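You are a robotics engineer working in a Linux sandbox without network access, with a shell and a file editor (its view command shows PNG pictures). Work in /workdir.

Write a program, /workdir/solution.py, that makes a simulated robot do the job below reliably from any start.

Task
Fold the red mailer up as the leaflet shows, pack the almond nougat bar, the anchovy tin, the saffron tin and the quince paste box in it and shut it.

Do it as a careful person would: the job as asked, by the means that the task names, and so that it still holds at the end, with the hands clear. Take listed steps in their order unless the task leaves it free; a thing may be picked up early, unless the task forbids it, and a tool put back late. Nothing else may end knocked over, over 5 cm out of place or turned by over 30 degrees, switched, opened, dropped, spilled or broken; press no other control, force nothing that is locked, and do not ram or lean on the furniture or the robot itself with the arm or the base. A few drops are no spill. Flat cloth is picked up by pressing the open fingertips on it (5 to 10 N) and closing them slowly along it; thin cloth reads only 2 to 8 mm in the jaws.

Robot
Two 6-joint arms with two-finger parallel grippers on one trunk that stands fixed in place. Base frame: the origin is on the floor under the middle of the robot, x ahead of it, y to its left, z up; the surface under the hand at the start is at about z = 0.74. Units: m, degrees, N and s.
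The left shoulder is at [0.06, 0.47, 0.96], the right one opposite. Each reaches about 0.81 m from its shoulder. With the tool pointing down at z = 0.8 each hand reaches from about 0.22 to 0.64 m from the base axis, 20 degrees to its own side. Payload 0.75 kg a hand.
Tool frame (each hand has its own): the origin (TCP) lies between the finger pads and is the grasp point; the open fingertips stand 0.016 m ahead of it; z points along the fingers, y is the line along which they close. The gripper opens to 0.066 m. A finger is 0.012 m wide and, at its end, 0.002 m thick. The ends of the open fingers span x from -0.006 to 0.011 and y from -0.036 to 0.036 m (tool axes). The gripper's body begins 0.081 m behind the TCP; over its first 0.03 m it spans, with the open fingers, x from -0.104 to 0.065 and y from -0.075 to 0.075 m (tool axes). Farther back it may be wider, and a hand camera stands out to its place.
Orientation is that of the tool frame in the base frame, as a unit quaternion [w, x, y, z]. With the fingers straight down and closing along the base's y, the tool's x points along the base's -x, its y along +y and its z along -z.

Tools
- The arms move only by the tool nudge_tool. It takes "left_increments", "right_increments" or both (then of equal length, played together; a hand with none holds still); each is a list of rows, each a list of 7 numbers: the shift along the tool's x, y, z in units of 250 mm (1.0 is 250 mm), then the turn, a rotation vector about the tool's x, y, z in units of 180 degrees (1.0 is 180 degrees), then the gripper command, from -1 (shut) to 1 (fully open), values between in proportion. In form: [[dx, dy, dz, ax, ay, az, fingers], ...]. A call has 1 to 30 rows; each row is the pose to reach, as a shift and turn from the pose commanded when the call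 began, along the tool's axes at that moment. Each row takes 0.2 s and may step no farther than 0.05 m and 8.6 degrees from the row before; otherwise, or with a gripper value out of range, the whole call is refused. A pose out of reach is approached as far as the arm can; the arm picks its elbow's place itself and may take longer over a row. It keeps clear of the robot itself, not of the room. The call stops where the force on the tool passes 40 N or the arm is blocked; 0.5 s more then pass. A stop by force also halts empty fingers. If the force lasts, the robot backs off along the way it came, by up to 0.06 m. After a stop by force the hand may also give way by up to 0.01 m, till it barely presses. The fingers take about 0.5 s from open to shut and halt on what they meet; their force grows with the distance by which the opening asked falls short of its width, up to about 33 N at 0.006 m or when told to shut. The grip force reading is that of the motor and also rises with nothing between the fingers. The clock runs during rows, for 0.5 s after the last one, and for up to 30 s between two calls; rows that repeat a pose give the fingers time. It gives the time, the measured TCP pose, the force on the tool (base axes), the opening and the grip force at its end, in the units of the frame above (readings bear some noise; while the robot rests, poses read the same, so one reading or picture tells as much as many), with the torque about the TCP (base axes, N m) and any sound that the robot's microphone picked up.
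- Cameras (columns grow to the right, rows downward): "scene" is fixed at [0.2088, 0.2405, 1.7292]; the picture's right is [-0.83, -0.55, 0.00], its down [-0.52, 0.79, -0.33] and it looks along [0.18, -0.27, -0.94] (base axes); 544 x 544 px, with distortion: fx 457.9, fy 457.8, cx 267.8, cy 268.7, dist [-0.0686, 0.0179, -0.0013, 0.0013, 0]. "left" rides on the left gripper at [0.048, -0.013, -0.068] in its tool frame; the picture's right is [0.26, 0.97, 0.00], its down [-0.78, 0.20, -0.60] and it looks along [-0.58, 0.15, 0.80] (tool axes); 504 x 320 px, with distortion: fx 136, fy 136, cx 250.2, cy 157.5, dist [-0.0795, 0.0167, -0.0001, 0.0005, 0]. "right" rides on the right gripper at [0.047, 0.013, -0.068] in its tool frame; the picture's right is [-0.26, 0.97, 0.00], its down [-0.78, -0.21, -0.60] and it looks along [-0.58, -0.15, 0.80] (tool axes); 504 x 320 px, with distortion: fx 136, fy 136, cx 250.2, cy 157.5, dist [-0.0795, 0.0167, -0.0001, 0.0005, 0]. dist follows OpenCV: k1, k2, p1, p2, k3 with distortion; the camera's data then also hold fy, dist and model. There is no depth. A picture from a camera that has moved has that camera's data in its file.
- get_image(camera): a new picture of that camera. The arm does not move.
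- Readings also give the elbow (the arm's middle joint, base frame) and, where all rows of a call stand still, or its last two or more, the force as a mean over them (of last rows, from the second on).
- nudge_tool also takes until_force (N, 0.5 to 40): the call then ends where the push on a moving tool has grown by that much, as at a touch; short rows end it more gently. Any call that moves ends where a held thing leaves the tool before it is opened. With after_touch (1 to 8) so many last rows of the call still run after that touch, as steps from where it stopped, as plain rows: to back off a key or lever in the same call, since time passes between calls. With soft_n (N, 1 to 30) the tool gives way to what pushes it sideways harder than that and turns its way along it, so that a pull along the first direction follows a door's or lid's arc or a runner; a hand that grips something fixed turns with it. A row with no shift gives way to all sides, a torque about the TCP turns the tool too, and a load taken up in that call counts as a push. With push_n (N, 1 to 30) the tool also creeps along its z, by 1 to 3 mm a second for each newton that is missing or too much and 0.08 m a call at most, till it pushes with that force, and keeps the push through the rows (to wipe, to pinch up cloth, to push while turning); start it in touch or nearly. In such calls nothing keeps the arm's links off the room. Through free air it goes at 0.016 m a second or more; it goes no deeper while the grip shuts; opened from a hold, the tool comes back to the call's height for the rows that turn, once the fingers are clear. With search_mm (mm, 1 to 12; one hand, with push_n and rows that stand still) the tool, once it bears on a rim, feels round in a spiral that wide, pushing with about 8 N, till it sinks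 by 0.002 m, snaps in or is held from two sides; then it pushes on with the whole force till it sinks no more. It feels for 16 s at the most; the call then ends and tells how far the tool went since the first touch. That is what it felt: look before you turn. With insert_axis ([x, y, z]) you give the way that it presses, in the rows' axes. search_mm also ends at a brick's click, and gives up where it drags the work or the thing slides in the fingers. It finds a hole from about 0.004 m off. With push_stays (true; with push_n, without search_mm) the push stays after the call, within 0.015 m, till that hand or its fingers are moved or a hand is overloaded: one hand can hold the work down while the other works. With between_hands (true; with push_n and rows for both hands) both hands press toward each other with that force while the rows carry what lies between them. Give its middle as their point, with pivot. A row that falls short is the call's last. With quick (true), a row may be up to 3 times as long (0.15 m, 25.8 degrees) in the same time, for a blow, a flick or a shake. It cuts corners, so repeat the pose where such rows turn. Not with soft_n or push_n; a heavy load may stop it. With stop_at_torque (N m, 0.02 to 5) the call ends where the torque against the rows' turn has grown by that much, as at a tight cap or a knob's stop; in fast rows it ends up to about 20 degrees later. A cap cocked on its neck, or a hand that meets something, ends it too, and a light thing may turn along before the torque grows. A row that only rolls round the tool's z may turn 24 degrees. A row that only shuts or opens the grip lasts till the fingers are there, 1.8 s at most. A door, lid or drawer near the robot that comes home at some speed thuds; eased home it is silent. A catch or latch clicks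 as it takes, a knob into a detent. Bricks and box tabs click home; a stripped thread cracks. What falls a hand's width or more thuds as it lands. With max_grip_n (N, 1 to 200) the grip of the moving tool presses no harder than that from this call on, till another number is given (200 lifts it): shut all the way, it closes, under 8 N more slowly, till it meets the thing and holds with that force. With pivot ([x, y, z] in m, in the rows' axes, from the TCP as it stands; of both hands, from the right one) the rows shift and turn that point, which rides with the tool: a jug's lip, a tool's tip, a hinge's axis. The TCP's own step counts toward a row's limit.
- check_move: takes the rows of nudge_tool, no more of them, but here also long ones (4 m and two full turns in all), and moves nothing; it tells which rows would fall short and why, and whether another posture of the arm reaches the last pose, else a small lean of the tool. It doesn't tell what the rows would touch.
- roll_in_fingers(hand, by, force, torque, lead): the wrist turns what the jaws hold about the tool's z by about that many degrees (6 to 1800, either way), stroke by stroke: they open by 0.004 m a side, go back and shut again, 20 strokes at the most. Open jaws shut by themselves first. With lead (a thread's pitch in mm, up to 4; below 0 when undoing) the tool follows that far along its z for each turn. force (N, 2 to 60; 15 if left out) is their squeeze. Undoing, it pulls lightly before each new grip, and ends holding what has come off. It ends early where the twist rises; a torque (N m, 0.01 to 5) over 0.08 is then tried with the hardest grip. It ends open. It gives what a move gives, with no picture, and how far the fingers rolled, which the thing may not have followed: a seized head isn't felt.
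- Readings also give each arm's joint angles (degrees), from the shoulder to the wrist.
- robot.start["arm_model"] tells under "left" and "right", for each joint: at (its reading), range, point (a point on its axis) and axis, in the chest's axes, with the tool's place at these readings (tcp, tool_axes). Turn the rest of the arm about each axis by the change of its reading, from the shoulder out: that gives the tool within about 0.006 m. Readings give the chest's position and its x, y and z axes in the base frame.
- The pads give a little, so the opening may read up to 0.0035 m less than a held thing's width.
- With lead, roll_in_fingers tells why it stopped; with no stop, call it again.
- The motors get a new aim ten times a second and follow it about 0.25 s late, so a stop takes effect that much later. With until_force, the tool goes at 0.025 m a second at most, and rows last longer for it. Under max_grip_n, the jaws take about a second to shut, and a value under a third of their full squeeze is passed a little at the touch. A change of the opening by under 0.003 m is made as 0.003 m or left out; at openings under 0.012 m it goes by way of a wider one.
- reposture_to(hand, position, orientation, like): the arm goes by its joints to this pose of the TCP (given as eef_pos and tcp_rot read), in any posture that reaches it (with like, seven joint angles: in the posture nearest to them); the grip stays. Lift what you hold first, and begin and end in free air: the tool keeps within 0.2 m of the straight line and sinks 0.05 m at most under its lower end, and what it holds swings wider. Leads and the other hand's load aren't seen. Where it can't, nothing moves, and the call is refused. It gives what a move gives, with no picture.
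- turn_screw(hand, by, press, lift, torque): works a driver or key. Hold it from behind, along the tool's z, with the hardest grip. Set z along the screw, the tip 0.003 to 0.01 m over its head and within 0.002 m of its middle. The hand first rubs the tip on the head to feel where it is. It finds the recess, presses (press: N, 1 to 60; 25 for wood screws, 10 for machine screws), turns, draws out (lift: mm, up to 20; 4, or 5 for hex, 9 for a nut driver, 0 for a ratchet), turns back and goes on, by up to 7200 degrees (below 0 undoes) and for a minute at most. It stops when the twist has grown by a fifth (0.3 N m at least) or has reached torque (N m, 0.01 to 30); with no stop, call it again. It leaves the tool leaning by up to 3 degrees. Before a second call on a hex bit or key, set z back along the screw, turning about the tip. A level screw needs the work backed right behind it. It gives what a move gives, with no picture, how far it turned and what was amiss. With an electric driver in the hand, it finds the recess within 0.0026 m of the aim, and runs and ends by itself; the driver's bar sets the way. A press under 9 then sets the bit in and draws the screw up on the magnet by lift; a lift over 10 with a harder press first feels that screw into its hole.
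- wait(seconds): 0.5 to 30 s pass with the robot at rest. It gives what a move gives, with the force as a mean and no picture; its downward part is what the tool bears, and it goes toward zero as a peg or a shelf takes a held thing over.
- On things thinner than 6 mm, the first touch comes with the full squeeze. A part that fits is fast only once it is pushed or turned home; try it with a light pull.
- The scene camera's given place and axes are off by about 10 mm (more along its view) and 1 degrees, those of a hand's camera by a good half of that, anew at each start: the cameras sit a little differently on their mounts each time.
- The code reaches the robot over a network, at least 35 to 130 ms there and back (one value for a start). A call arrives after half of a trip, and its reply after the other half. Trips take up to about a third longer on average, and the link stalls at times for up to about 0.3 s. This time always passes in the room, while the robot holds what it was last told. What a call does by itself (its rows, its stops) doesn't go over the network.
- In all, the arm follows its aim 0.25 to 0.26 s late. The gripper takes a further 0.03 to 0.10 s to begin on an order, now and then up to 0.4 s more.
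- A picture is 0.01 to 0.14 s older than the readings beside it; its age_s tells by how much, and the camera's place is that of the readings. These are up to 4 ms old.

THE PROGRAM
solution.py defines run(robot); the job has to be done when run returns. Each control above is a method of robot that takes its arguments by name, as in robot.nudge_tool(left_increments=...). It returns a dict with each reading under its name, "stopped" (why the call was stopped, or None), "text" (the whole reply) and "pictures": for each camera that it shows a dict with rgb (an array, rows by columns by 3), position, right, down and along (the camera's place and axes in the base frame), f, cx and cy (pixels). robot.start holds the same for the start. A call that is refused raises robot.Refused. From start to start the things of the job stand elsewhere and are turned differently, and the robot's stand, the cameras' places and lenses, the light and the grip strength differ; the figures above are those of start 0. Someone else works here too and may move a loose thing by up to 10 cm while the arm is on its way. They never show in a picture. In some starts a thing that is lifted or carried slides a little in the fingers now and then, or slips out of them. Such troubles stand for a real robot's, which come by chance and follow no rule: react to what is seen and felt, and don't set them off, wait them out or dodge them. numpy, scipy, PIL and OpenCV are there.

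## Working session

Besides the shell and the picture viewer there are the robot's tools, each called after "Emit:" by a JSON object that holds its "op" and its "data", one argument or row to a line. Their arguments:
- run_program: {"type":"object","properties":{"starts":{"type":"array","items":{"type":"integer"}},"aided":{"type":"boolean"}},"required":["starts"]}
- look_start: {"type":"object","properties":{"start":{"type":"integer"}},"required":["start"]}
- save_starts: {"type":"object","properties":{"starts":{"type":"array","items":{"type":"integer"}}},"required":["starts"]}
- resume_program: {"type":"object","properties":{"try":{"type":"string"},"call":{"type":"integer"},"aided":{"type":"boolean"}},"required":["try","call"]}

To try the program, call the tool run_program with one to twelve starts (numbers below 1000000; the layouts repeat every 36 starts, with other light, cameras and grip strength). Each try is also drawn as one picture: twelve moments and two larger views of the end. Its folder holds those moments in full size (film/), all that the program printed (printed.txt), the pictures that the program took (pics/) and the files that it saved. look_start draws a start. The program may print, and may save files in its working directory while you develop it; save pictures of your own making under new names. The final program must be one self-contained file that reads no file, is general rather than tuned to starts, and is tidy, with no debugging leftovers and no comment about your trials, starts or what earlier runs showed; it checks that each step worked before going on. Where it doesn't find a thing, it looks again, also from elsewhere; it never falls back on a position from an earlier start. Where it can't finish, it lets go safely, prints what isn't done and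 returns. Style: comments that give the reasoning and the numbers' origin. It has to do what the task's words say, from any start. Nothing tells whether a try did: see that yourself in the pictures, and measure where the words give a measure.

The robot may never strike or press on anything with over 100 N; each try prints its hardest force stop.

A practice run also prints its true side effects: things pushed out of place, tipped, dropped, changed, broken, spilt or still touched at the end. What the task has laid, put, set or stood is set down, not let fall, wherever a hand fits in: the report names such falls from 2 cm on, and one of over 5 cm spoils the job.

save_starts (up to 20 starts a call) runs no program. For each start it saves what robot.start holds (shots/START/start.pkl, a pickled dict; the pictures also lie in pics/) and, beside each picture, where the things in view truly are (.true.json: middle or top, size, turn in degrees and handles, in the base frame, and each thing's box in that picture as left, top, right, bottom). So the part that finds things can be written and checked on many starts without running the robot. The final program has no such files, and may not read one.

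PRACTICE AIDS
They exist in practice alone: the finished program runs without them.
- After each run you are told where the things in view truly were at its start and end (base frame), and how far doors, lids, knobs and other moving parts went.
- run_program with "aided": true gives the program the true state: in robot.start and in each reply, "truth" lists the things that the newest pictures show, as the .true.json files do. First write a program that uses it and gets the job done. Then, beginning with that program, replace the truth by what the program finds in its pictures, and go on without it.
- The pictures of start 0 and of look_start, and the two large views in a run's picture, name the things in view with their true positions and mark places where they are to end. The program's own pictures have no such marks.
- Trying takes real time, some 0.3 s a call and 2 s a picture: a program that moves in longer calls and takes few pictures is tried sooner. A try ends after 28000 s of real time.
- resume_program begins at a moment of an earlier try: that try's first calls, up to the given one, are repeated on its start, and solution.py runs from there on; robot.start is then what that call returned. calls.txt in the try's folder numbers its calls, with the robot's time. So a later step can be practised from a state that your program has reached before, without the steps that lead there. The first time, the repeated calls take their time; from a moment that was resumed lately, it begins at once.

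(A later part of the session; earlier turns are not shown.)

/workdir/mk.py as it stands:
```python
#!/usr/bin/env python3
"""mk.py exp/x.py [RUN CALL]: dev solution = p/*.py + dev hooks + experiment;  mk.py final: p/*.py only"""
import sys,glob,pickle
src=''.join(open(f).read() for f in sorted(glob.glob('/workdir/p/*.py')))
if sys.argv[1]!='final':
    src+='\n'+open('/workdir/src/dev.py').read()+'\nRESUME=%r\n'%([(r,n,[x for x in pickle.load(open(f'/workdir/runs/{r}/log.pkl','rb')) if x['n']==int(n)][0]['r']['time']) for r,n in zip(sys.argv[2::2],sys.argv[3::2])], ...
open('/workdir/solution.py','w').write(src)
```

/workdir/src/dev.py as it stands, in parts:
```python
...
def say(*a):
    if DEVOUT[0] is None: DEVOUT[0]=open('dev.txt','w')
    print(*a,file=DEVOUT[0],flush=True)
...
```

```bash
cat /tmp/bash_jobs.1000/c424548b2edc/stdout | cut -c1-260
```

```text
0 [0.35, 0.148] 10.0     ['shut_lid:1372', 'let_up:1055'] right [53, 13, 102, 18, 49, 137] hands:21 OK    t 752   drag[0.35, 0.06, -5.0] anc:r4/-18 qui:r12/72 saf:r0/72 alm:r4/-18 
1 [0.35, 0.197] -10.0     ['shut_lid:1372', 'let_up:1055'] right [53, 13, 102, 18, 49, 136] hands:21 OK    t 754   drag[0.35, 0.06, -5.0] anc:r4/-12 qui:r12/-102 saf:r0/78 alm:r4/-12 
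2 [0.304, 0.177] -8.0     ['shut_lid:1372', 'let_up:1055'] right [53, 13, 102, 18, 49, 137] hands:21 OK    t 750   drag[0.35, 0.06, -5.0] anc:r4/-38 qui:r12/52 saf:r0/52 alm:r4/-38 
3 [0.293, 0.052] 10.0     ['shut_lid:1372', 'let_up:1055'] right [53, 13, 102, 18, 49, 137] hands:21 OK    t 759   drag[0.35, 0.06, -5.0] anc:r4/76 qui:r12/-14 saf:r0/-14 alm:r4/76 
4 [0.296, 0.181] 8.0     ['shut_lid:1372', 'let_up:1055'] right [56, 17, 95, 16, 50, 140] hands:21 OK    t 752   drag[0.35, 0.08, -5.0] anc:r12/46 qui:r20/-44 saf:r4/-44 alm:r12/46 
5 [0.344, 0.061] 10.0     ['shut_lid:1372', 'let_up:1055'] right [53, 13, 102, 18, 49, 136] hands:21 OK    t 759   drag[0.35, 0.06, -5.0] anc:r4/-10 qui:r12/80 saf:r0/80 alm:r4/-10 
6 [0.29, 0.251] 10.0     ['shut_lid:1372', 'let_up:1055'] right [60, 27, 80, 13, 55, 148] hands:22 OK    t 872   drag[0.35, 0.15, -5.0] drag[0.36, 0.31, -5.0] anc:r20/-62 anc:l0/0 qui:r20/28 qui:l0/0 saf:r20/28 saf:l0/0 alm:l0/-62 drag[0.35, 0.15, -5.0] 
7 [0.253, 0.152] -1.0     ['slide:1547', 'press:1022'] right [54, 19, 128, 12, 40, -138] minx:0.153     ['pack:1577', 'slide:1548'] right [46, 23, 119, 10, 44, -142] minx:0.173     ['shut_lid:1372', 'let_up:1055'] right [53, 13, 102, 18, 49, 137] hands:21 OK  
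8 [0.314, 0.217] -2.0     ['shut_lid:1372', 'let_up:1055'] right [53, 13, 102, 18, 49, 137] hands:21 OK    t 753   drag[0.35, 0.06, -5.0] anc:r4/37 qui:r12/-53 saf:r0/-53 alm:r6/37 
9 [0.349, 0.161] -12.0     ['shut_lid:1372', 'let_up:1055'] right [53, 13, 102, 18, 48, 137] hands:21 OK    t 753   drag[0.35, 0.06, -5.0] anc:r4/7 qui:r12/-83 saf:r0/-83 alm:r4/7 
10 [0.341, 0.226] 5.0     ['shut_lid:1372', 'let_up:1055'] right [56, 18, 94, 16, 50, 141] hands:21 OK    t 765   drag[0.35, 0.09, -5.0] anc:r12/35 qui:r24/-55 saf:r4/-55 slidealm alm:r12/35 
11 [0.299, 0.164] 7.0     ['shut_lid:1372', 'let_up:1055'] right [53, 13, 102, 18, 49, 136] hands:21 OK    t 753   drag[0.35, 0.06, -5.0] anc:r4/32 qui:r12/-58 saf:r0/-58 alm:r4/32 
12 [0.252, 0.15] 2.0     ['pack_in:1725', 'pack:1581'] right [43, 19, 131, 21, 35, -123] minx:0.163     ['pack_in:1725', 'pack:1582'] right [43, 19, 131, 21, 35, -123] minx:0.163     ['shut_lid:1372', 'let_up:1055'] right [53, 13, 102, 18, 49, 137] hands:21 OK
13 [0.406, 0.235] 8.0     ['shut_lid:1372', 'let_up:1055'] right [56, 19, 93, 16, 51, 142] hands:21 OK    t 753   drag[0.35, 0.09, -5.0] anc:r16/70 qui:r24/-20 saf:r8/-20 alm:r16/70 
14 [0.292, 0.162] -12.0     ['shut_lid:1372', 'let_up:1055'] right [53, 13, 102, 18, 48, 136] hands:21 OK    t 770  drag[0.32, 0.17, 0.0]  drag[0.35, 0.06, -5.0] anc:r4/-75 qui:r12/15 saf:r0/15 alm:r4/-75 
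15 [0.398, 0.219] -5.0     ['shut_lid:1372', 'let_up:1055'] right [53, 13, 102, 18, 49, 136] hands:21 OK    t 773   drag[0.35, 0.06, -5.0] anc:r4/35 qui:r12/-55 saf:r0/-55 slidealm alm:r6/35 
16 [0.344, 0.172] 15.0     ['shut_lid:1372', 'let_up:1055'] right [53, 13, 102, 18, 49, 137] hands:21 OK    t 756   drag[0.35, 0.06, -5.0] anc:r4/82 qui:r12/-8 saf:r0/-8 alm:r4/82 
17 [0.345, 0.259] -1.0     ['shut_lid:1372', 'let_up:1055'] right [53, 13, 102, 18, 49, 137] hands:21 OK    t 755   drag[0.35, 0.06, -5.0] anc:r4/1 qui:r12/-89 saf:r0/-89 alm:r4/1 
18 [0.303, 0.322] 2.0     ['pack_in:1725', 'pack:1581'] right [37, 28, 119, 36, 6, -42] J5:6     ['pack_in:1725', 'pack:1582'] right [37, 28, 119, 36, 6, -42] J5:6     ['pack_in:1725', 'pack:1581'] right [50, 28, 119, -31, 5, 36] J5:5     ['pack_in:1725', 'pac
19 [0.347, 0.118] -4.0     ['shut_lid:1372', 'let_up:1055'] right [53, 13, 102, 18, 49, 137] hands:21 OK    t 754   drag[0.35, 0.06, -5.0] anc:r4/30 qui:r12/-60 saf:r0/-60 alm:r4/30 
20 [0.342, 0.151] 15.0     ['shut_lid:1372', 'let_up:1055'] right [53, 13, 102, 18, 48, 137] hands:21 OK    t 755   drag[0.35, 0.06, -5.0] anc:r4/-83 qui:r12/7 saf:r0/7 alm:r4/-83 
21 [0.29, 0.141] -13.0     ['shut_lid:1372', 'let_up:1055'] right [53, 13, 102, 18, 49, 137] hands:21 OK    t 772  drag[0.32, 0.17, 0.0]  drag[0.35, 0.06, -5.0] anc:r4/-67 qui:r12/23 saf:r0/23 alm:r4/-67 
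22 [0.302, 0.229] -7.0     ['shut_lid:1372', 'let_up:1055'] right [56, 18, 94, 16, 50, 141] hands:21 OK    t 752   drag[0.35, 0.09, -5.0] anc:r12/5 qui:r24/-85 saf:r4/-85 alm:r12/5 
23 [0.304, 0.226] -1.0     ['shut_lid:1372', 'let_up:1055'] right [53, 13, 102, 18, 49, 137] hands:21 OK    t 754   drag[0.35, 0.06, -5.0] anc:r4/6 qui:r12/-84 saf:r0/-84 alm:r4/6 
24 [0.247, 0.242] 10.0     ['shut_lid:1372', 'let_up:1055'] right [53, 13, 102, 18, 49, 137] hands:21 OK    t 775  drag[0.32, 0.24, 0.0]  drag[0.35, 0.06, -5.0] anc:r4/-3 qui:r12/87 saf:r0/87 alm:r4/-3 
25 [0.262, 0.141] 4.0     ['pack_in:1725', 'pack:1581'] right [35, 17, 135, 6, 31, -140] minx:0.177     ['pack_in:1725', 'pack:1582'] right [35, 17, 135, 6, 31, -140] minx:0.177     ['carry:1615', 'onward:1611'] right [35, 9, 134, 5, 37, -138] minx:0.18     ['
26 [0.303, 0.205] -3.0     ['shut_lid:1372', 'let_up:1055'] right [53, 13, 102, 18, 49, 137] hands:21 OK    t 753   drag[0.35, 0.06, -5.0] anc:r4/10 qui:r12/-80 saf:r0/-80 alm:r4/10 
27 [0.251, 0.144] 12.0     ['slide:1547', 'press:1022'] right [37, 12, 142, 14, 34, -143] minx:0.16     ['pack:1577', 'slide:1548'] right [39, 16, 132, 13, 37, -139] minx:0.173     ['shut_lid:1372', 'let_up:1055'] right [53, 13, 102, 18, 49, 136] hands:21 OK  
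28 [0.361, 0.202] -3.0     ['shut_lid:1372', 'let_up:1055'] right [53, 13, 102, 18, 49, 137] hands:21 OK    t 755   drag[0.35, 0.06, -5.0] anc:r4/23 qui:r12/-67 saf:r0/-67 alm:r4/23 
29 [0.297, 0.303] -12.0     ['shut_lid:1372', 'let_up:1055'] right [60, 27, 81, 13, 54, 147] hands:22 OK    t 867  drag[0.32, 0.3, 0.0]  drag[0.35, 0.14, -5.0] drag[0.36, 0.3, -5.0] anc:r20/-72 anc:l0/0 qui:l4/18 saf:l12/18 alm:r20/-72 alm:l0/0 drag[0.35, 0.14
30 [0.359, 0.191] 6.0   T ['pack:1580', 'approach:1516'] right [34, 60, 26, 3, 84, -110] J3:26     ['shut_lid:1372', 'let_up:1055'] right [53, 13, 102, 18, 49, 137] hands:21 OK    t 752   drag[0.35, 0.06, -5.0] anc:r4/58 qui:r12/-32 saf:r0/-32 alm:r8/58 
31 [0.41, 0.284] 1.0     ['shut_lid:1372', 'let_up:1055'] right [60, 27, 81, 13, 54, 147] hands:22 OK    t 877   drag[0.35, 0.14, -5.0] drag[0.36, 0.29, -5.0] anc:r16/-21 anc:l0/0 qui:r16/69 qui:l0/0 saf:l16/69 alm:r16/-21 alm:l0/0 drag[0.35, 0.14, -5.0] 
32 [0.405, 0.19] 9.0     ['shut_lid:1372', 'let_up:1055'] right [53, 13, 102, 18, 49, 137] hands:21 OK    t 756   drag[0.35, 0.06, -5.0] anc:r4/70 qui:r12/-20 saf:r0/-20 alm:r4/70 
33 [0.3, 0.201] 1.0     ['shut_lid:1372', 'let_up:1055'] right [56, 17, 95, 16, 50, 140] hands:21 OK    t 750   drag[0.35, 0.08, -5.0] anc:r12/-73 qui:r20/17 saf:r4/17 alm:r12/-73 
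34 [0.302, 0.18] 9.0     ['shut_lid:1372', 'let_up:1055'] right [54, 14, 100, 17, 49, 138] hands:21 OK    t 753   drag[0.35, 0.06, -5.0] anc:r8/29 qui:r16/-61 saf:r0/-61 alm:r8/29 
35 [0.391, 0.304] 1.0     ['shut_lid:1372', 'let_up:1055'] right [56, 17, 95, 16, 50, 140] hands:21 OK    t 758   drag[0.35, 0.08, -5.0] anc:r12/-12 qui:r20/78 saf:r4/78 alm:r12/-12
  #395 survey 0.346 0.058 -4 err 1 -5 -0 ag 0.79 LW 89/94
#395 fold_tuck_flap t=897
  #399 open_lid 0.346 0.058 -4 err 1 -3 -1 ag 0.68 
  #406 survey 0.345 0.059 -4 err 2 -5 0 ag 0.82 back 89/90
#406 pack_in anchovy tin t=929
  #413 anchovy 0.86 at 0.482 -0.218 152 err 1 -5 -3 
  #415 anchovy 0.90 at 0.479 -0.217 156 err -2 -4 1 
  #422 carry 0.345 0.059 -4 err 1 -4 -0 ag 0.75 lid -51/-50, tuck 81/80
  #424 carry 0.345 0.059 -4 err 1 -4 -0 ag 0.33 
  FAILED 424 Failed("the mailer isn't where it was") ['pack_in:1667', 'pack:1534', 'carry:1564', 'look:933']
#424 recover t=961
 >424 put_back 
```

```bash
cd /workdir && cat > exp/all.py <<'EOF'
COUNT={}
def _limited(name):
    f=getattr(Job,name)
    def g(b,*a):
        k=(name,*a); COUNT[k]=COUNT.get(k,0)+1
        if COUNT[k]>(5 if name=='pack_in' else 3) or b.robot.t>1300: say('RESULT limit',k,'t',b.robot.t); raise SystemExit
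        return f(b,*a)
    setattr(Job,name,g)
for _n in('raise_wall','fold_in','lock_side','fold_tuck_flap','pack_in','close_up'): _limited(_n)
main=whole
EOF
python3 mk.py exp/all.py && python3 -c "import solution"
```

```text
(no output)
```

Emit:
{"op": "run_program", "data": {
  "starts": [72,74,78,79,82,85,87,90,97,102],
  "aided": true
}}

```text
start 72: the program ran to its end; ended at 535 s after 230 calls; force stops 0; side effects: parcel right inner is still touched; picture: runs/046_start72/film.png
truly, at the start (base frame, m): red mailer middle [0.35, 0.148, 0.741], turned -80.0 degrees; almond nougat bar middle [0.327, -0.225, 0.752], turned 67.0 degrees; red mailer inside top [0.354, 0.149, 0.743], turned -80.0 degrees; anchovy tin middle [0.399, -0.255, 0.752], turned 67.0 degrees; saffron tin middle [0.475, -0.333, 0.752], turned 157.0 degrees; quince paste box middle [0.508, -0.255, 0.752], turned 157.0 degrees; red mailer right outer wall middle [0.372, 0.023, 0.741], turned to -0.0 degrees (shut 90.0, open 0.0); red mailer right wall top middle [0.378, -0.009, 0.741], turned to 0.0 degrees (shut 90.0, open 0.0); red mailer right front ear middle [0.286, 0.014, 0.741], turned to -0.0 degrees (shut 90.0, open 0.0); red mailer right inner wall middle [0.384, -0.041, 0.741], turned to 0.0 degrees (shut 90.0, open 0.0); red mailer right back ear middle [0.457, 0.044, 0.741], turned to 0.0 degrees (shut 90.0, open 0.0); black treats tray middle [0.418, -0.263, 0.746], turned 67.0 degrees; red mailer front wall middle [0.264, 0.133, 0.741], turned to 0.0 degrees (shut 90.0, open 0.0); red mailer back wall middle [0.437, 0.164, 0.741], turned to -0.0 degrees (shut 90.0, open 0.0); red mailer right lid wing middle [0.542, 0.072, 0.741], turned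 to 0.0 degrees (shut 90.0, open 0.0); red mailer lid middle [0.522, 0.179, 0.741], turned to -0.0 degrees (shut 90.0, open 0.0)
truly, at the end (base frame, m): red mailer middle [0.415, 0.174, 0.742], turned -93.0 degrees; almond nougat bar middle [0.327, -0.225, 0.752], turned 67.0 degrees; red mailer inside top [0.419, 0.174, 0.743], turned -93.0 degrees; anchovy tin middle [0.399, -0.255, 0.752], turned 67.0 degrees; saffron tin middle [0.475, -0.333, 0.752], turned 157.0 degrees; quince paste box middle [0.508, -0.255, 0.752], turned 157.0 degrees; red mailer right inner wall middle [0.405, -0.018, 0.741], turned to 0.2 degrees (shut 90.0, open 0.0); red mailer right wall top middle [0.407, 0.014, 0.741], turned to -0.2 degrees (shut 90.0, open 0.0); red mailer right outer wall middle [0.408, 0.047, 0.742], turned to -0.0 degrees (shut 90.0, open 0.0); red mailer right front ear middle [0.344, 0.057, 0.769], turned to -10.6 degrees (shut 90.0, open 0.0); red mailer right back ear middle [0.475, 0.05, 0.769], turned to -11.0 degrees (shut 90.0, open 0.0); red mailer right lid wing middle [0.477, 0.062, 0.858], turned to 0.5 degrees (shut 90.0, open 0.0); red mailer left inner wall middle [0.423, 0.352, 0.774], turned to -0.0 degrees (shut 90.0, open 0.0); red mailer left front ear middle [0.385, 0.27, 0.77], turned to 91.4 degrees (shut 90.0, open 0.0); red mailer left wall top middle [0.422, 0.332, 0.749], turned to 46.6 degrees (shut 90.0, open 0.0); red mailer front wall middle [0.354, 0.177, 0.77], turned to 87.6 degrees (shut 90.0, open 0.0)
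truly, parts that move: red mailer right outer wall turns from 90 (shut) to 0 (open) degrees: -0 at the start, -0.6 to 1.2 on the way, -0 at the end; red mailer right wall top turns from 90 (shut) to 0 (open) degrees: 0 at the start, -0.2 to 0.2 on the way, -0.2 at the end; red mailer right front ear turns from 90 (shut) to 0 (open) degrees: -0 at the start, -10.7 to 1.2 on the way, -10.6 at the end; red mailer right inner wall turns from 90 (shut) to 0 (open) degrees: 0 at the start, 0 to 0.4 on the way, 0.2 at the end; red mailer right back ear turns from 90 (shut) to 0 (open) degrees: 0 at the start, -11.1 to 0.4 on the way, -11 at the end; red mailer front wall turns from 90 (shut) to 0 (open) degrees: 0 at the start, -0.8 to 146.4 on the way, 87.6 at the end; red mailer back wall turns from 90 (shut) to 0 (open) degrees: -0 at the start, -0.3 to 146.2 on the way, 93.5 at the end; red mailer right lid wing turns from 90 (shut) to 0 (open) degrees: 0 at the start, 0 to 0.5 on the way, 0.5 at the end

start 74: the program ran to its end; ended at 534 s after 230 calls; force stops 0; side effects: parcel right inner is still touched; picture: runs/046_start74/film.png
truly, at the start (base frame, m): red mailer middle [0.304, 0.177, 0.741], turned -98.0 degrees; almond nougat bar middle [0.304, -0.171, 0.752], turned 47.0 degrees; red mailer inside top [0.308, 0.176, 0.743], turned -98.0 degrees; anchovy tin middle [0.361, -0.224, 0.752], turned 47.0 degrees; saffron tin middle [0.405, -0.323, 0.752], turned 137.0 degrees; quince paste box middle [0.463, -0.262, 0.752], turned 137.0 degrees; black treats tray middle [0.375, -0.238, 0.746], turned 47.0 degrees; red mailer right back ear middle [0.373, 0.044, 0.741], turned to 0.0 degrees (shut 90.0, open 0.0); red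 mailer right outer wall middle [0.286, 0.05, 0.741], turned to -0.0 degrees (shut 90.0, open 0.0); red mailer back wall middle [0.391, 0.164, 0.741], turned to -0.0 degrees (shut 90.0, open 0.0); red mailer right wall top middle [0.281, 0.018, 0.741], turned to 0.0 degrees (shut 90.0, open 0.0); red mailer right inner wall middle [0.277, -0.013, 0.741], turned to 0.0 degrees (shut 90.0, open 0.0); red mailer right front ear middle [0.201, 0.069, 0.741], turned to -0.0 degrees (shut 90.0, open 0.0); red mailer right lid wing middle [0.462, 0.044, 0.741], turned to 0.0 degrees (shut 90.0, open 0.0); red mailer front wall middle [0.217, 0.189, 0.741], turned to 0.0 degrees (shut 90.0, open 0.0); red mailer lid middle [0.477, 0.152, 0.741], turned to -0.0 degrees (shut 90.0, open 0.0)
truly, at the end (base frame, m): red mailer middle [0.418, 0.175, 0.742], turned -93.0 degrees; almond nougat bar middle [0.304, -0.171, 0.752], turned 47.0 degrees; red mailer inside top [0.422, 0.175, 0.743], turned -93.0 degrees; saffron tin middle [0.405, -0.323, 0.752], turned 137.0 degrees; quince paste box middle [0.463, -0.262, 0.752], turned 137.0 degrees; red mailer right inner wall middle [0.408, -0.016, 0.741], turned to 0.2 degrees (shut 90.0, open 0.0); red mailer right wall top middle [0.41, 0.016, 0.741], turned to -0.2 degrees (shut 90.0, open 0.0); red mailer right outer wall middle [0.411, 0.048, 0.742], turned to -0.0 degrees (shut 90.0, open 0.0); red mailer right front ear middle [0.347, 0.058, 0.769], turned to -8.4 degrees (shut 90.0, open 0.0); red mailer right back ear middle [0.477, 0.051, 0.769], turned to -9.7 degrees (shut 90.0, open 0.0); red mailer right lid wing middle [0.481, 0.063, 0.858], turned to 0.2 degrees (shut 90.0, open 0.0); red mailer left inner wall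 middle [0.427, 0.354, 0.769], turned to -0.0 degrees (shut 90.0, open 0.0); red mailer left front ear middle [0.388, 0.271, 0.771], turned to 90.9 degrees (shut 90.0, open 0.0); red mailer left wall top middle [0.426, 0.334, 0.745], turned to 49.3 degrees (shut 90.0, open 0.0); red mailer front wall middle [0.357, 0.178, 0.77], turned to 86.6 degrees (shut 90.0, open 0.0); red mailer back wall middle [0.479, 0.172, 0.771], turned to 85.2 degrees (shut 90.0, open 0.0)
truly, parts that move: red mailer right back ear turns from 90 (shut) to 0 (open) degrees: 0 at the start, -9.8 to 0.2 on the way, -9.7 at the end; red mailer right outer wall turns from 90 (shut) to 0 (open) degrees: -0 at the start, -0.5 to 1.2 on the way, -0 at the end; red mailer back wall turns from 90 (shut) to 0 (open) degrees: -0 at the start, -0 to 145.4 on the way, 85.2 at the end; red mailer right wall top turns from 90 (shut) to 0 (open) degrees: 0 at the start, -0.4 to 0.1 on the way, -0.2 at the end; red mailer right inner wall turns from 90 (shut) to 0 (open) degrees: 0 at the start, -0.1 to 0.3 on the way, 0.2 at the end; red mailer right front ear turns from 90 (shut) to 0 (open) degrees: -0 at the start, -8.5 to 1.1 on the way, -8.4 at the end; red mailer right lid wing turns from 90 (shut) to 0 (open) degrees: 0 at the start, 0 to 0.2 on the way, 0.2 at the end; red mailer front wall turns from 90 (shut) to 0 (open) degrees: 0 at the start, -0.7 to 145.1 on the way, 86.6 at the end

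start 78: the program ran to its end; ended at 538 s after 227 calls; force stops 0; side effects: parcel right inner is still touched; picture: runs/046_start78/film.png
truly, at the start (base frame, m): red mailer middle [0.29, 0.251, 0.741], turned -80.0 degrees; almond nougat bar middle [0.301, -0.044, 0.752], turned 24.0 degrees; red mailer inside top [0.294, 0.252, 0.743], turned -80.0 degrees; anchovy tin middle [0.332, -0.116, 0.752], turned 24.0 degrees; saffron tin middle [0.333, -0.224, 0.752], turned 114.0 degrees; quince paste box middle [0.41, -0.191, 0.752], turned 114.0 degrees; black treats tray middle [0.34, -0.134, 0.746], turned 24.0 degrees; red mailer back wall middle [0.377, 0.266, 0.741], turned to -0.0 degrees (shut 90.0, open 0.0); red mailer right back ear middle [0.396, 0.147, 0.741], turned to 0.0 degrees (shut 90.0, open 0.0); red mailer right outer wall middle [0.312, 0.126, 0.741], turned to -0.0 degrees (shut 90.0, open 0.0); red mailer lid middle [0.462, 0.281, 0.741], turned to -0.0 degrees (shut 90.0, open 0.0); red mailer right wall top middle [0.318, 0.094, 0.741], turned to 0.0 degrees (shut 90.0, open 0.0); red mailer right lid wing middle [0.482, 0.175, 0.741], turned to 0.0 degrees (shut 90.0, open 0.0); red mailer front wall middle [0.204, 0.236, 0.741], turned to 0.0 degrees (shut 90.0, open 0.0); red mailer right inner wall middle [0.323, 0.062, 0.741], turned to 0.0 degrees (shut 90.0, open 0.0); red mailer left back ear middle [0.355, 0.385, 0.741], turned to 0.0 degrees (shut 90.0, open 0.0)
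truly, at the end (base frame, m): red mailer middle [0.418, 0.277, 0.742], turned -93.0 degrees; almond nougat bar middle [0.301, -0.044, 0.752], turned 23.0 degrees; red mailer inside top [0.422, 0.277, 0.743], turned -93.0 degrees; anchovy tin middle [0.332, -0.116, 0.752], turned 23.0 degrees; saffron tin middle [0.333, -0.224, 0.752], turned 113.0 degrees; quince paste box middle [0.41, -0.191, 0.752], turned 113.0 degrees; red mailer right inner wall middle [0.409, 0.086, 0.741], turned to 0.2 degrees (shut 90.0, open 0.0); red mailer right wall top middle [0.41, 0.118, 0.741], turned to -0.2 degrees (shut 90.0, open 0.0); red mailer right outer wall middle [0.412, 0.15, 0.742], turned to -0.0 degrees (shut 90.0, open 0.0); red mailer right front ear middle [0.346, 0.16, 0.769], turned to -13.3 degrees (shut 90.0, open 0.0); red mailer right back ear middle [0.479, 0.154, 0.769], turned to -14.4 degrees (shut 90.0, open 0.0); red mailer right lid wing middle [0.477, 0.166, 0.858], turned to 0.4 degrees (shut 90.0, open 0.0); red mailer left inner wall middle [0.426, 0.454, 0.775], turned to 0.1 degrees (shut 90.0, open 0.0); red mailer left front ear middle [0.389, 0.374, 0.77], turned to 90.1 degrees (shut 90.0, open 0.0); red mailer left wall top middle [0.425, 0.435, 0.75], turned to 47.4 degrees (shut 90.0, open 0.0); red mailer left outer wall middle [0.424, 0.405, 0.744], turned to 5.5 degrees (shut 90.0, open 0.0)
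truly, parts that move: red mailer back wall turns from 90 (shut) to 0 (open) degrees: -0 at the start, -0.2 to 148.4 on the way, 93.2 at the end; red mailer right back ear turns from 90 (shut) to 0 (open) degrees: 0 at the start, -14.5 to 0.4 on the way, -14.4 at the end; red mailer right outer wall turns from 90 (shut) to 0 (open) degrees: -0 at the start, -0.6 to 1.1 on the way, -0 at the end; red mailer lid turns from 90 (shut) to 0 (open) degrees: -0 at the start, -0 to 0.3 on the way, 0.3 at the end; red mailer right wall top turns from 90 (shut) to 0 (open) degrees: 0 at the start, -0.2 to 0.1 on the way, -0.2 at the end; red mailer right lid wing turns from 90 (shut) to 0 (open) degrees: 0 at the start, 0 to 0.5 on the way, 0.4 at the end; red mailer front wall turns from 90 (shut) to 0 (open) degrees: 0 at the start, -0.3 to 148.1 on the way, 88.7 at the end; red mailer right inner wall turns from 90 (shut) to 0 (open) degrees: 0 at the start, -0.1 to 0.4 on the way, 0.2 at the end

start 79: the program ran to its end; ended at 624 s after 278 calls; force stops 0; side effects: parcel right inner is still touched; picture: runs/046_start79/film.png
truly, at the start (base frame, m): red mailer middle [0.253, 0.152, 0.741], turned -91.0 degrees; almond nougat bar middle [0.217, -0.215, 0.752], turned 91.0 degrees; red mailer inside top [0.257, 0.152, 0.743], turned -91.0 degrees; anchovy tin middle [0.295, -0.214, 0.752], turned 91.0 degrees; saffron tin middle [0.396, -0.254, 0.752], turned -179.0 degrees; quince paste box middle [0.394, -0.17, 0.752], turned -179.0 degrees; black treats tray middle [0.315, -0.214, 0.746], turned 91.0 degrees; red mailer right outer wall middle [0.25, 0.025, 0.741], turned to -0.0 degrees (shut 90.0, open 0.0); red mailer right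 back ear middle [0.337, 0.03, 0.741], turned to 0.0 degrees (shut 90.0, open 0.0); red mailer right wall top middle [0.25, -0.007, 0.741], turned to 0.0 degrees (shut 90.0, open 0.0); red mailer right inner wall middle [0.249, -0.039, 0.741], turned to 0.0 degrees (shut 90.0, open 0.0); red mailer back wall middle [0.341, 0.151, 0.741], turned to -0.0 degrees (shut 90.0, open 0.0); red mailer right front ear middle [0.164, 0.033, 0.741], turned to -0.0 degrees (shut 90.0, open 0.0); red mailer right lid wing middle [0.426, 0.041, 0.741], turned to 0.0 degrees (shut 90.0, open 0.0); red mailer front wall middle [0.165, 0.154, 0.741], turned to 0.0 degrees (shut 90.0, open 0.0); red mailer lid middle [0.427, 0.149, 0.741], turned to -0.0 degrees (shut 90.0, open 0.0)
truly, at the end (base frame, m): red mailer middle [0.419, 0.175, 0.742], turned -98.0 degrees; almond nougat bar middle [0.217, -0.215, 0.752], turned 91.0 degrees; red mailer inside top [0.423, 0.175, 0.743], turned -98.0 degrees; anchovy tin middle [0.295, -0.214, 0.752], turned 91.0 degrees; saffron tin middle [0.396, -0.254, 0.752], turned -179.0 degrees; quince paste box middle [0.394, -0.17, 0.752], turned -179.0 degrees; red mailer right inner wall middle [0.392, -0.015, 0.741], turned to 0.2 degrees (shut 90.0, open 0.0); red mailer right wall top middle [0.397, 0.017, 0.741], turned to -0.2 degrees (shut 90.0, open 0.0); red mailer right outer wall middle [0.401, 0.049, 0.742], turned to 0.0 degrees (shut 90.0, open 0.0); red mailer right front ear middle [0.338, 0.065, 0.769], turned to -10.9 degrees (shut 90.0, open 0.0); red mailer right back ear middle [0.468, 0.047, 0.769], turned to -12.8 degrees (shut 90.0, open 0.0); red mailer right lid wing middle [0.469, 0.059, 0.858], turned to 0.9 degrees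 (shut 90.0, open 0.0); red mailer left front ear middle [0.399, 0.274, 0.77], turned to 90.5 degrees (shut 90.0, open 0.0); red mailer left inner wall middle [0.444, 0.351, 0.774], turned to -0.1 degrees (shut 90.0, open 0.0); red mailer front wall middle [0.359, 0.184, 0.77], turned to 87.7 degrees (shut 90.0, open 0.0); red mailer back wall middle [0.479, 0.167, 0.771], turned to 86.7 degrees (shut 90.0, open 0.0)
truly, parts that move: red mailer right outer wall turns from 90 (shut) to 0 (open) degrees: -0 at the start, -0.6 to 1.6 on the way, 0 at the end; red mailer right back ear turns from 90 (shut) to 0 (open) degrees: 0 at the start, -12.9 to 0.9 on the way, -12.8 at the end; red mailer right wall top turns from 90 (shut) to 0 (open) degrees: 0 at the start, -0.2 to 0.4 on the way, -0.2 at the end; red mailer right inner wall turns from 90 (shut) to 0 (open) degrees: 0 at the start, -0.1 to 0.4 on the way, 0.2 at the end; red mailer back wall turns from 90 (shut) to 0 (open) degrees: -0 at the start, -0.6 to 147.2 on the way, 86.7 at the end; red mailer right front ear turns from 90 (shut) to 0 (open) degrees: -0 at the start, -11 to 1.8 on the way, -10.9 at the end; red mailer right lid wing turns from 90 (shut) to 0 (open) degrees: 0 at the start, 0 to 1 on the way, 0.9 at the end; red mailer front wall turns from 90 (shut) to 0 (open) degrees: 0 at the start, -0.8 to 146.4 on the way, 87.7 at the end

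start 82: the program ran to its end; ended at 525 s after 227 calls; force stops 0; side effects: parcel right inner is still touched; picture: runs/046_start82/film.png
truly, at the start (base frame, m): red mailer middle [0.341, 0.226, 0.741], turned -85.0 degrees; almond nougat bar middle [0.558, -0.086, 0.752], turned -60.0 degrees; red mailer inside top [0.345, 0.226, 0.743], turned -85.0 degrees; anchovy tin middle [0.49, -0.125, 0.752], turned -60.0 degrees; saffron tin middle [0.383, -0.139, 0.752], turned 30.0 degrees; quince paste box middle [0.424, -0.211, 0.752], turned 30.0 degrees; black treats tray middle [0.473, -0.135, 0.746], turned -60.0 degrees; red mailer right inner wall middle [0.357, 0.035, 0.741], turned to 0.0 degrees (shut 90.0, open 0.0); red mailer front wall middle [0.254, 0.218, 0.741], turned to 0.0 degrees (shut 90.0, open 0.0); red mailer right outer wall middle [0.352, 0.099, 0.741], turned to -0.0 degrees (shut 90.0, open 0.0); red mailer right front ear middle [0.265, 0.098, 0.741], turned to -0.0 degrees (shut 90.0, open 0.0); red mailer right wall top middle [0.355, 0.066, 0.741], turned to 0.0 degrees (shut 90.0, open 0.0); red mailer back wall middle [0.429, 0.233, 0.741], turned to -0.0 degrees (shut 90.0, open 0.0); red mailer right back ear middle [0.438, 0.112, 0.741], turned to 0.0 degrees (shut 90.0, open 0.0); red mailer left front ear middle [0.245, 0.339, 0.741], turned to -0.0 degrees (shut 90.0, open 0.0); red mailer left outer wall middle [0.33, 0.353, 0.741], turned to -0.0 degrees (shut 90.0, open 0.0)
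truly, at the end (base frame, m): red mailer middle [0.424, 0.25, 0.742], turned -93.0 degrees; almond nougat bar middle [0.558, -0.086, 0.752], turned -60.0 degrees; red mailer inside top [0.428, 0.25, 0.743], turned -93.0 degrees; anchovy tin middle [0.49, -0.125, 0.752], turned -60.0 degrees; saffron tin middle [0.383, -0.139, 0.752], turned 30.0 degrees; quince paste box middle [0.424, -0.211, 0.752], turned 30.0 degrees; red mailer right inner wall middle [0.416, 0.058, 0.741], turned to 0.2 degrees (shut 90.0, open 0.0); red mailer right wall top middle [0.417, 0.09, 0.741], turned to -0.2 degrees (shut 90.0, open 0.0); red mailer right outer wall middle [0.419, 0.123, 0.742], turned to -0.0 degrees (shut 90.0, open 0.0); red mailer right front ear middle [0.354, 0.132, 0.769], turned to -10.1 degrees (shut 90.0, open 0.0); red mailer right back ear middle [0.485, 0.127, 0.769], turned to -11.7 degrees (shut 90.0, open 0.0); red mailer right lid wing middle [0.486, 0.139, 0.858], turned to 0.1 degrees (shut 90.0, open 0.0); red mailer left inner wall middle [0.432, 0.429, 0.769], turned to -0.0 degrees (shut 90.0, open 0.0); red mailer left front ear middle [0.394, 0.346, 0.77], turned to 90.9 degrees (shut 90.0, open 0.0); red mailer left wall top middle [0.431, 0.408, 0.745], turned to 49.6 degrees (shut 90.0, open 0.0); red mailer front wall middle [0.364, 0.253, 0.77], turned to 87.4 degrees (shut 90.0, open 0.0)
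truly, parts that move: red mailer right inner wall turns from 90 (shut) to 0 (open) degrees: 0 at the start, 0 to 0.3 on the way, 0.2 at the end; red mailer front wall turns from 90 (shut) to 0 (open) degrees: 0 at the start, -0.1 to 146.2 on the way, 87.4 at the end; red mailer right outer wall turns from 90 (shut) to 0 (open) degrees: -0 at the start, -0.5 to 0.9 on the way, -0 at the end; red mailer right front ear turns from 90 (shut) to 0 (open) degrees: -0 at the start, -10.2 to 1 on the way, -10.1 at the end; red mailer right wall top turns from 90 (shut) to 0 (open) degrees: 0 at the start, -0.3 to 0.1 on the way, -0.2 at the end; red mailer back wall turns from 90 (shut) to 0 (open) degrees: -0 at the start, -0 to 146.7 on the way, 92.9 at the end; red mailer right back ear turns from 90 (shut) to 0 (open) degrees: 0 at the start, -11.7 to 0.2 on the way, -11.7 at the end; red mailer left front ear turns from 90 (shut) to 0 (open) degrees: -0 at the start, -31.3 to 161.5 on the way, 90.9 at the end

start 85: the program ran to its end; ended at 534 s after 227 calls; force stops 0; side effects: parcel right inner is still touched; picture: runs/046_start85/film.png
truly, at the start (base frame, m): red mailer middle [0.406, 0.235, 0.741], turned -82.0 degrees; almond nougat bar middle [0.448, -0.284, 0.752], turned 155.0 degrees; red mailer inside top [0.41, 0.236, 0.743], turned -82.0 degrees; anchovy tin middle [0.481, -0.213, 0.752], turned 155.0 degrees; saffron tin middle [0.561, -0.141, 0.752], turned -115.0 degrees; quince paste box middle [0.485, -0.105, 0.752], turned -115.0 degrees; black treats tray middle [0.489, -0.195, 0.746], turned 155.0 degrees; red mailer right front ear middle [0.338, 0.103, 0.741], turned to -0.0 degrees (shut 90.0, open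 0.0); red mailer front wall middle [0.319, 0.222, 0.741], turned to 0.0 degrees (shut 90.0, open 0.0); red mailer right outer wall middle [0.425, 0.109, 0.741], turned to -0.0 degrees (shut 90.0, open 0.0); red mailer right wall top middle [0.429, 0.077, 0.741], turned to 0.0 degrees (shut 90.0, open 0.0); red mailer right inner wall middle [0.434, 0.045, 0.741], turned to 0.0 degrees (shut 90.0, open 0.0); red mailer right back ear middle [0.509, 0.128, 0.741], turned to 0.0 degrees (shut 90.0, open 0.0); red mailer back wall middle [0.494, 0.248, 0.741], turned to -0.0 degrees (shut 90.0, open 0.0); red mailer left front ear middle [0.303, 0.342, 0.741], turned to -0.0 degrees (shut 90.0, open 0.0); red mailer left outer wall middle [0.388, 0.361, 0.741], turned to -0.0 degrees (shut 90.0, open 0.0)
truly, at the end (base frame, m): red mailer middle [0.42, 0.219, 0.742], turned -93.0 degrees; almond nougat bar middle [0.448, -0.284, 0.752], turned 155.0 degrees; red mailer inside top [0.424, 0.219, 0.743], turned -93.0 degrees; anchovy tin middle [0.481, -0.213, 0.752], turned 155.0 degrees; saffron tin middle [0.561, -0.141, 0.752], turned -115.0 degrees; quince paste box middle [0.485, -0.105, 0.752], turned -115.0 degrees; red mailer right inner wall middle [0.409, 0.027, 0.741], turned to 0.2 degrees (shut 90.0, open 0.0); red mailer right wall top middle [0.41, 0.059, 0.741], turned to -0.2 degrees (shut 90.0, open 0.0); red mailer right outer wall middle [0.412, 0.092, 0.742], turned to -0.0 degrees (shut 90.0, open 0.0); red mailer right front ear middle [0.347, 0.103, 0.769], turned to -13.3 degrees (shut 90.0, open 0.0); red mailer right back ear middle [0.48, 0.095, 0.769], turned to -15.9 degrees (shut 90.0, open 0.0); red mailer right lid wing middle [0.477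, 0.107, 0.858], turned to 0.1 degrees (shut 90.0, open 0.0); red mailer left inner wall middle [0.43, 0.398, 0.769], turned to -0.0 degrees (shut 90.0, open 0.0); red mailer left front ear middle [0.392, 0.315, 0.77], turned to 91.0 degrees (shut 90.0, open 0.0); red mailer left wall top middle [0.429, 0.377, 0.745], turned to 49.7 degrees (shut 90.0, open 0.0); red mailer front wall middle [0.36, 0.222, 0.77], turned to 88.7 degrees (shut 90.0, open 0.0)
truly, parts that move: red mailer right front ear turns from 90 (shut) to 0 (open) degrees: -0 at the start, -13.4 to 1.1 on the way, -13.3 at the end; red mailer front wall turns from 90 (shut) to 0 (open) degrees: 0 at the start, -0.2 to 148.1 on the way, 88.7 at the end; red mailer right outer wall turns from 90 (shut) to 0 (open) degrees: -0 at the start, -0.5 to 1.3 on the way, -0 at the end; red mailer right wall top turns from 90 (shut) to 0 (open) degrees: 0 at the start, -0.3 to 0.1 on the way, -0.2 at the end; red mailer right inner wall turns from 90 (shut) to 0 (open) degrees: 0 at the start, -0.1 to 0.3 on the way, 0.2 at the end; red mailer right back ear turns from 90 (shut) to 0 (open) degrees: 0 at the start, -16 to 0.2 on the way, -15.9 at the end; red mailer back wall turns from 90 (shut) to 0 (open) degrees: -0 at the start, -0 to 148.9 on the way, 93.2 at the end; red mailer left front ear turns from 90 (shut) to 0 (open) degrees: -0 at the start, -34.3 to 169.4 on the way, 91 at the end

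start 87: the program ran to its end; ended at 530 s after 230 calls; force stops 0; side effects: parcel right inner is still touched; picture: runs/046_start87/film.png
truly, at the start (base frame, m): red mailer middle [0.398, 0.219, 0.741], turned -95.0 degrees; almond nougat bar middle [0.639, -0.173, 0.752], turned -60.0 degrees; red mailer inside top [0.402, 0.219, 0.743], turned -95.0 degrees; anchovy tin middle [0.572, -0.212, 0.752], turned -60.0 degrees; saffron tin middle [0.465, -0.227, 0.752], turned 30.0 degrees; quince paste box middle [0.507, -0.299, 0.752], turned 30.0 degrees; red mailer right front ear middle [0.302, 0.106, 0.741], turned to -0.0 degrees (shut 90.0, open 0.0); red mailer right wall top middle [0.386, 0.06, 0.741], turned to 0.0 degrees (shut 90.0, open 0.0); red mailer right inner wall middle [0.383, 0.028, 0.741], turned to 0.0 degrees (shut 90.0, open 0.0); red mailer right outer wall middle [0.388, 0.092, 0.741], turned to -0.0 degrees (shut 90.0, open 0.0); red mailer front wall middle [0.311, 0.226, 0.741], turned to 0.0 degrees (shut 90.0, open 0.0); red mailer right back ear middle [0.475, 0.092, 0.741], turned to 0.0 degrees (shut 90.0, open 0.0); black treats tray middle [0.555, -0.222, 0.746], turned -60.0 degrees; red mailer back wall middle [0.486, 0.212, 0.741], turned to -0.0 degrees (shut 90.0, open 0.0); red mailer right lid wing middle [0.565, 0.097, 0.741], turned to 0.0 degrees (shut 90.0, open 0.0); red mailer left front ear middle [0.322, 0.347, 0.741], turned to -0.0 degrees (shut 90.0, open 0.0)
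truly, at the end (base frame, m): red mailer middle [0.415, 0.176, 0.742], turned -94.0 degrees; almond nougat bar middle [0.639, -0.173, 0.752], turned -60.0 degrees; red mailer inside top [0.419, 0.176, 0.743], turned -94.0 degrees; anchovy tin middle [0.572, -0.212, 0.752], turned -60.0 degrees; saffron tin middle [0.465, -0.227, 0.752], turned 30.0 degrees; quince paste box middle [0.507, -0.299, 0.752], turned 30.0 degrees; red mailer right inner wall middle [0.402, -0.015, 0.741], turned to 0.2 degrees (shut 90.0, open 0.0); red mailer right wall top middle [0.404, 0.017, 0.741], turned to -0.2 degrees (shut 90.0, open 0.0); red mailer right outer wall middle [0.406, 0.049, 0.742], turned to -0.0 degrees (shut 90.0, open 0.0); red mailer right front ear middle [0.342, 0.06, 0.769], turned to -9.0 degrees (shut 90.0, open 0.0); red mailer right back ear middle [0.472, 0.051, 0.769], turned to -10.2 degrees (shut 90.0, open 0.0); red mailer right lid wing middle [0.475, 0.063, 0.858], turned to 0.4 degrees (shut 90.0, open 0.0); red mailer left inner wall middle [0.428, 0.353, 0.775], turned to 2.8 degrees (shut 90.0, open 0.0); red mailer left front ear middle [0.388, 0.273, 0.771], turned to 91.1 degrees (shut 90.0, open 0.0); red mailer left wall top middle [0.426, 0.334, 0.75], turned to 46.3 degrees (shut 90.0, open 0.0); red mailer front wall middle [0.355, 0.18, 0.77], turned to 87.0 degrees (shut 90.0, open 0.0)
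truly, parts that move: red mailer right front ear turns from 90 (shut) to 0 (open) degrees: -0 at the start, -9.1 to 1.3 on the way, -9 at the end; red mailer right wall top turns from 90 (shut) to 0 (open) degrees: 0 at the start, -0.2 to 0.1 on the way, -0.2 at the end; red mailer right inner wall turns from 90 (shut) to 0 (open) degrees: 0 at the start, 0 to 0.4 on the way, 0.2 at the end; red mailer right outer wall turns from 90 (shut) to 0 (open) degrees: -0 at the start, -0.6 to 0.9 on the way, -0 at the end; red mailer front wall turns from 90 (shut) to 0 (open) degrees: 0 at the start, 0 to 145.5 on the way, 87 at the end; red mailer right back ear turns from 90 (shut) to 0 (open) degrees: 0 at the start, -10.3 to 0.3 on the way, -10.2 at the end; red mailer back wall turns from 90 (shut) to 0 (open) degrees: -0 at the start, -0.1 to 145.8 on the way, 96.3 at the end; red mailer right lid wing turns from 90 (shut) to 0 (open) degrees: 0 at the start, 0 to 0.4 on the way, 0.4 at the end

start 90: the program ran to its end; ended at 541 s after 227 calls; force stops 0; side effects: parcel right inner is still touched; picture: runs/046_start90/film.png
truly, at the start (base frame, m): red mailer middle [0.303, 0.322, 0.741], turned -88.0 degrees; almond nougat bar middle [0.518, -0.035, 0.752], turned -46.0 degrees; red mailer inside top [0.307, 0.322, 0.743], turned -88.0 degrees; anchovy tin middle [0.461, -0.089, 0.752], turned -46.0 degrees; saffron tin middle [0.36, -0.128, 0.752], turned 44.0 degrees; quince paste box middle [0.418, -0.189, 0.752], turned 44.0 degrees; red mailer right back ear middle [0.394, 0.204, 0.741], turned to 0.0 degrees (shut 90.0, open 0.0); red mailer right outer wall middle [0.307, 0.195, 0.741], turned to -0.0 degrees (shut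 90.0, open 0.0); red mailer right wall top middle [0.309, 0.162, 0.741], turned to 0.0 degrees (shut 90.0, open 0.0); red mailer right inner wall middle [0.31, 0.131, 0.741], turned to 0.0 degrees (shut 90.0, open 0.0); red mailer back wall middle [0.391, 0.325, 0.741], turned to -0.0 degrees (shut 90.0, open 0.0); red mailer right lid wing middle [0.482, 0.22, 0.741], turned to 0.0 degrees (shut 90.0, open 0.0); red mailer right front ear middle [0.221, 0.198, 0.741], turned to -0.0 degrees (shut 90.0, open 0.0); red mailer lid middle [0.477, 0.328, 0.741], turned to -0.0 degrees (shut 90.0, open 0.0); red mailer front wall middle [0.215, 0.319, 0.741], turned to 0.0 degrees (shut 90.0, open 0.0); red mailer left back ear middle [0.385, 0.446, 0.741], turned to 0.0 degrees (shut 90.0, open 0.0)
truly, at the end (base frame, m): red mailer middle [0.43, 0.295, 0.742], turned -93.0 degrees; almond nougat bar middle [0.518, -0.035, 0.752], turned -46.0 degrees; red mailer inside top [0.434, 0.295, 0.743], turned -93.0 degrees; anchovy tin middle [0.461, -0.089, 0.752], turned -46.0 degrees; saffron tin middle [0.36, -0.128, 0.752], turned 44.0 degrees; quince paste box middle [0.418, -0.189, 0.752], turned 44.0 degrees; red mailer right inner wall middle [0.421, 0.104, 0.741], turned to 0.2 degrees (shut 90.0, open 0.0); red mailer right wall top middle [0.423, 0.135, 0.741], turned to -0.2 degrees (shut 90.0, open 0.0); red mailer right outer wall middle [0.424, 0.168, 0.742], turned to -0.0 degrees (shut 90.0, open 0.0); red mailer right back ear middle [0.49, 0.172, 0.769], turned to -10.9 degrees (shut 90.0, open 0.0); red mailer right front ear middle [0.359, 0.178, 0.769], turned to -13.7 degrees (shut 90.0, open 0.0); red mailer right lid wing middle [0.492, 0.184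, 0.858], turned to 0.5 degrees (shut 90.0, open 0.0); red mailer left inner wall middle [0.438, 0.474, 0.771], turned to -0.1 degrees (shut 90.0, open 0.0); red mailer left front ear middle [0.401, 0.392, 0.77], turned to 87.9 degrees (shut 90.0, open 0.0); red mailer left wall top middle [0.437, 0.453, 0.747], turned to 48.5 degrees (shut 90.0, open 0.0); red mailer left outer wall middle [0.436, 0.422, 0.743], turned to 2.4 degrees (shut 90.0, open 0.0)
truly, parts that move: red mailer right back ear turns from 90 (shut) to 0 (open) degrees: 0 at the start, -11 to 0.4 on the way, -10.9 at the end; red mailer right outer wall turns from 90 (shut) to 0 (open) degrees: -0 at the start, -0.6 to 0.9 on the way, -0 at the end; red mailer right wall top turns from 90 (shut) to 0 (open) degrees: 0 at the start, -0.2 to 0.2 on the way, -0.2 at the end; red mailer right inner wall turns from 90 (shut) to 0 (open) degrees: 0 at the start, 0 to 0.4 on the way, 0.2 at the end; red mailer back wall turns from 90 (shut) to 0 (open) degrees: -0 at the start, -0.2 to 146.1 on the way, 93.5 at the end; red mailer right lid wing turns from 90 (shut) to 0 (open) degrees: 0 at the start, 0 to 0.6 on the way, 0.5 at the end; red mailer right front ear turns from 90 (shut) to 0 (open) degrees: -0 at the start, -13.8 to 1 on the way, -13.7 at the end; red mailer lid turns from 90 (shut) to 0 (open) degrees: -0 at the start, -0 to 0.2 on the way, 0.2 at the end

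start 97: the program ran to its end; ended at 574 s after 254 calls; force stops 0; side effects: parcel right inner is still touched; picture: runs/046_start97/film.png
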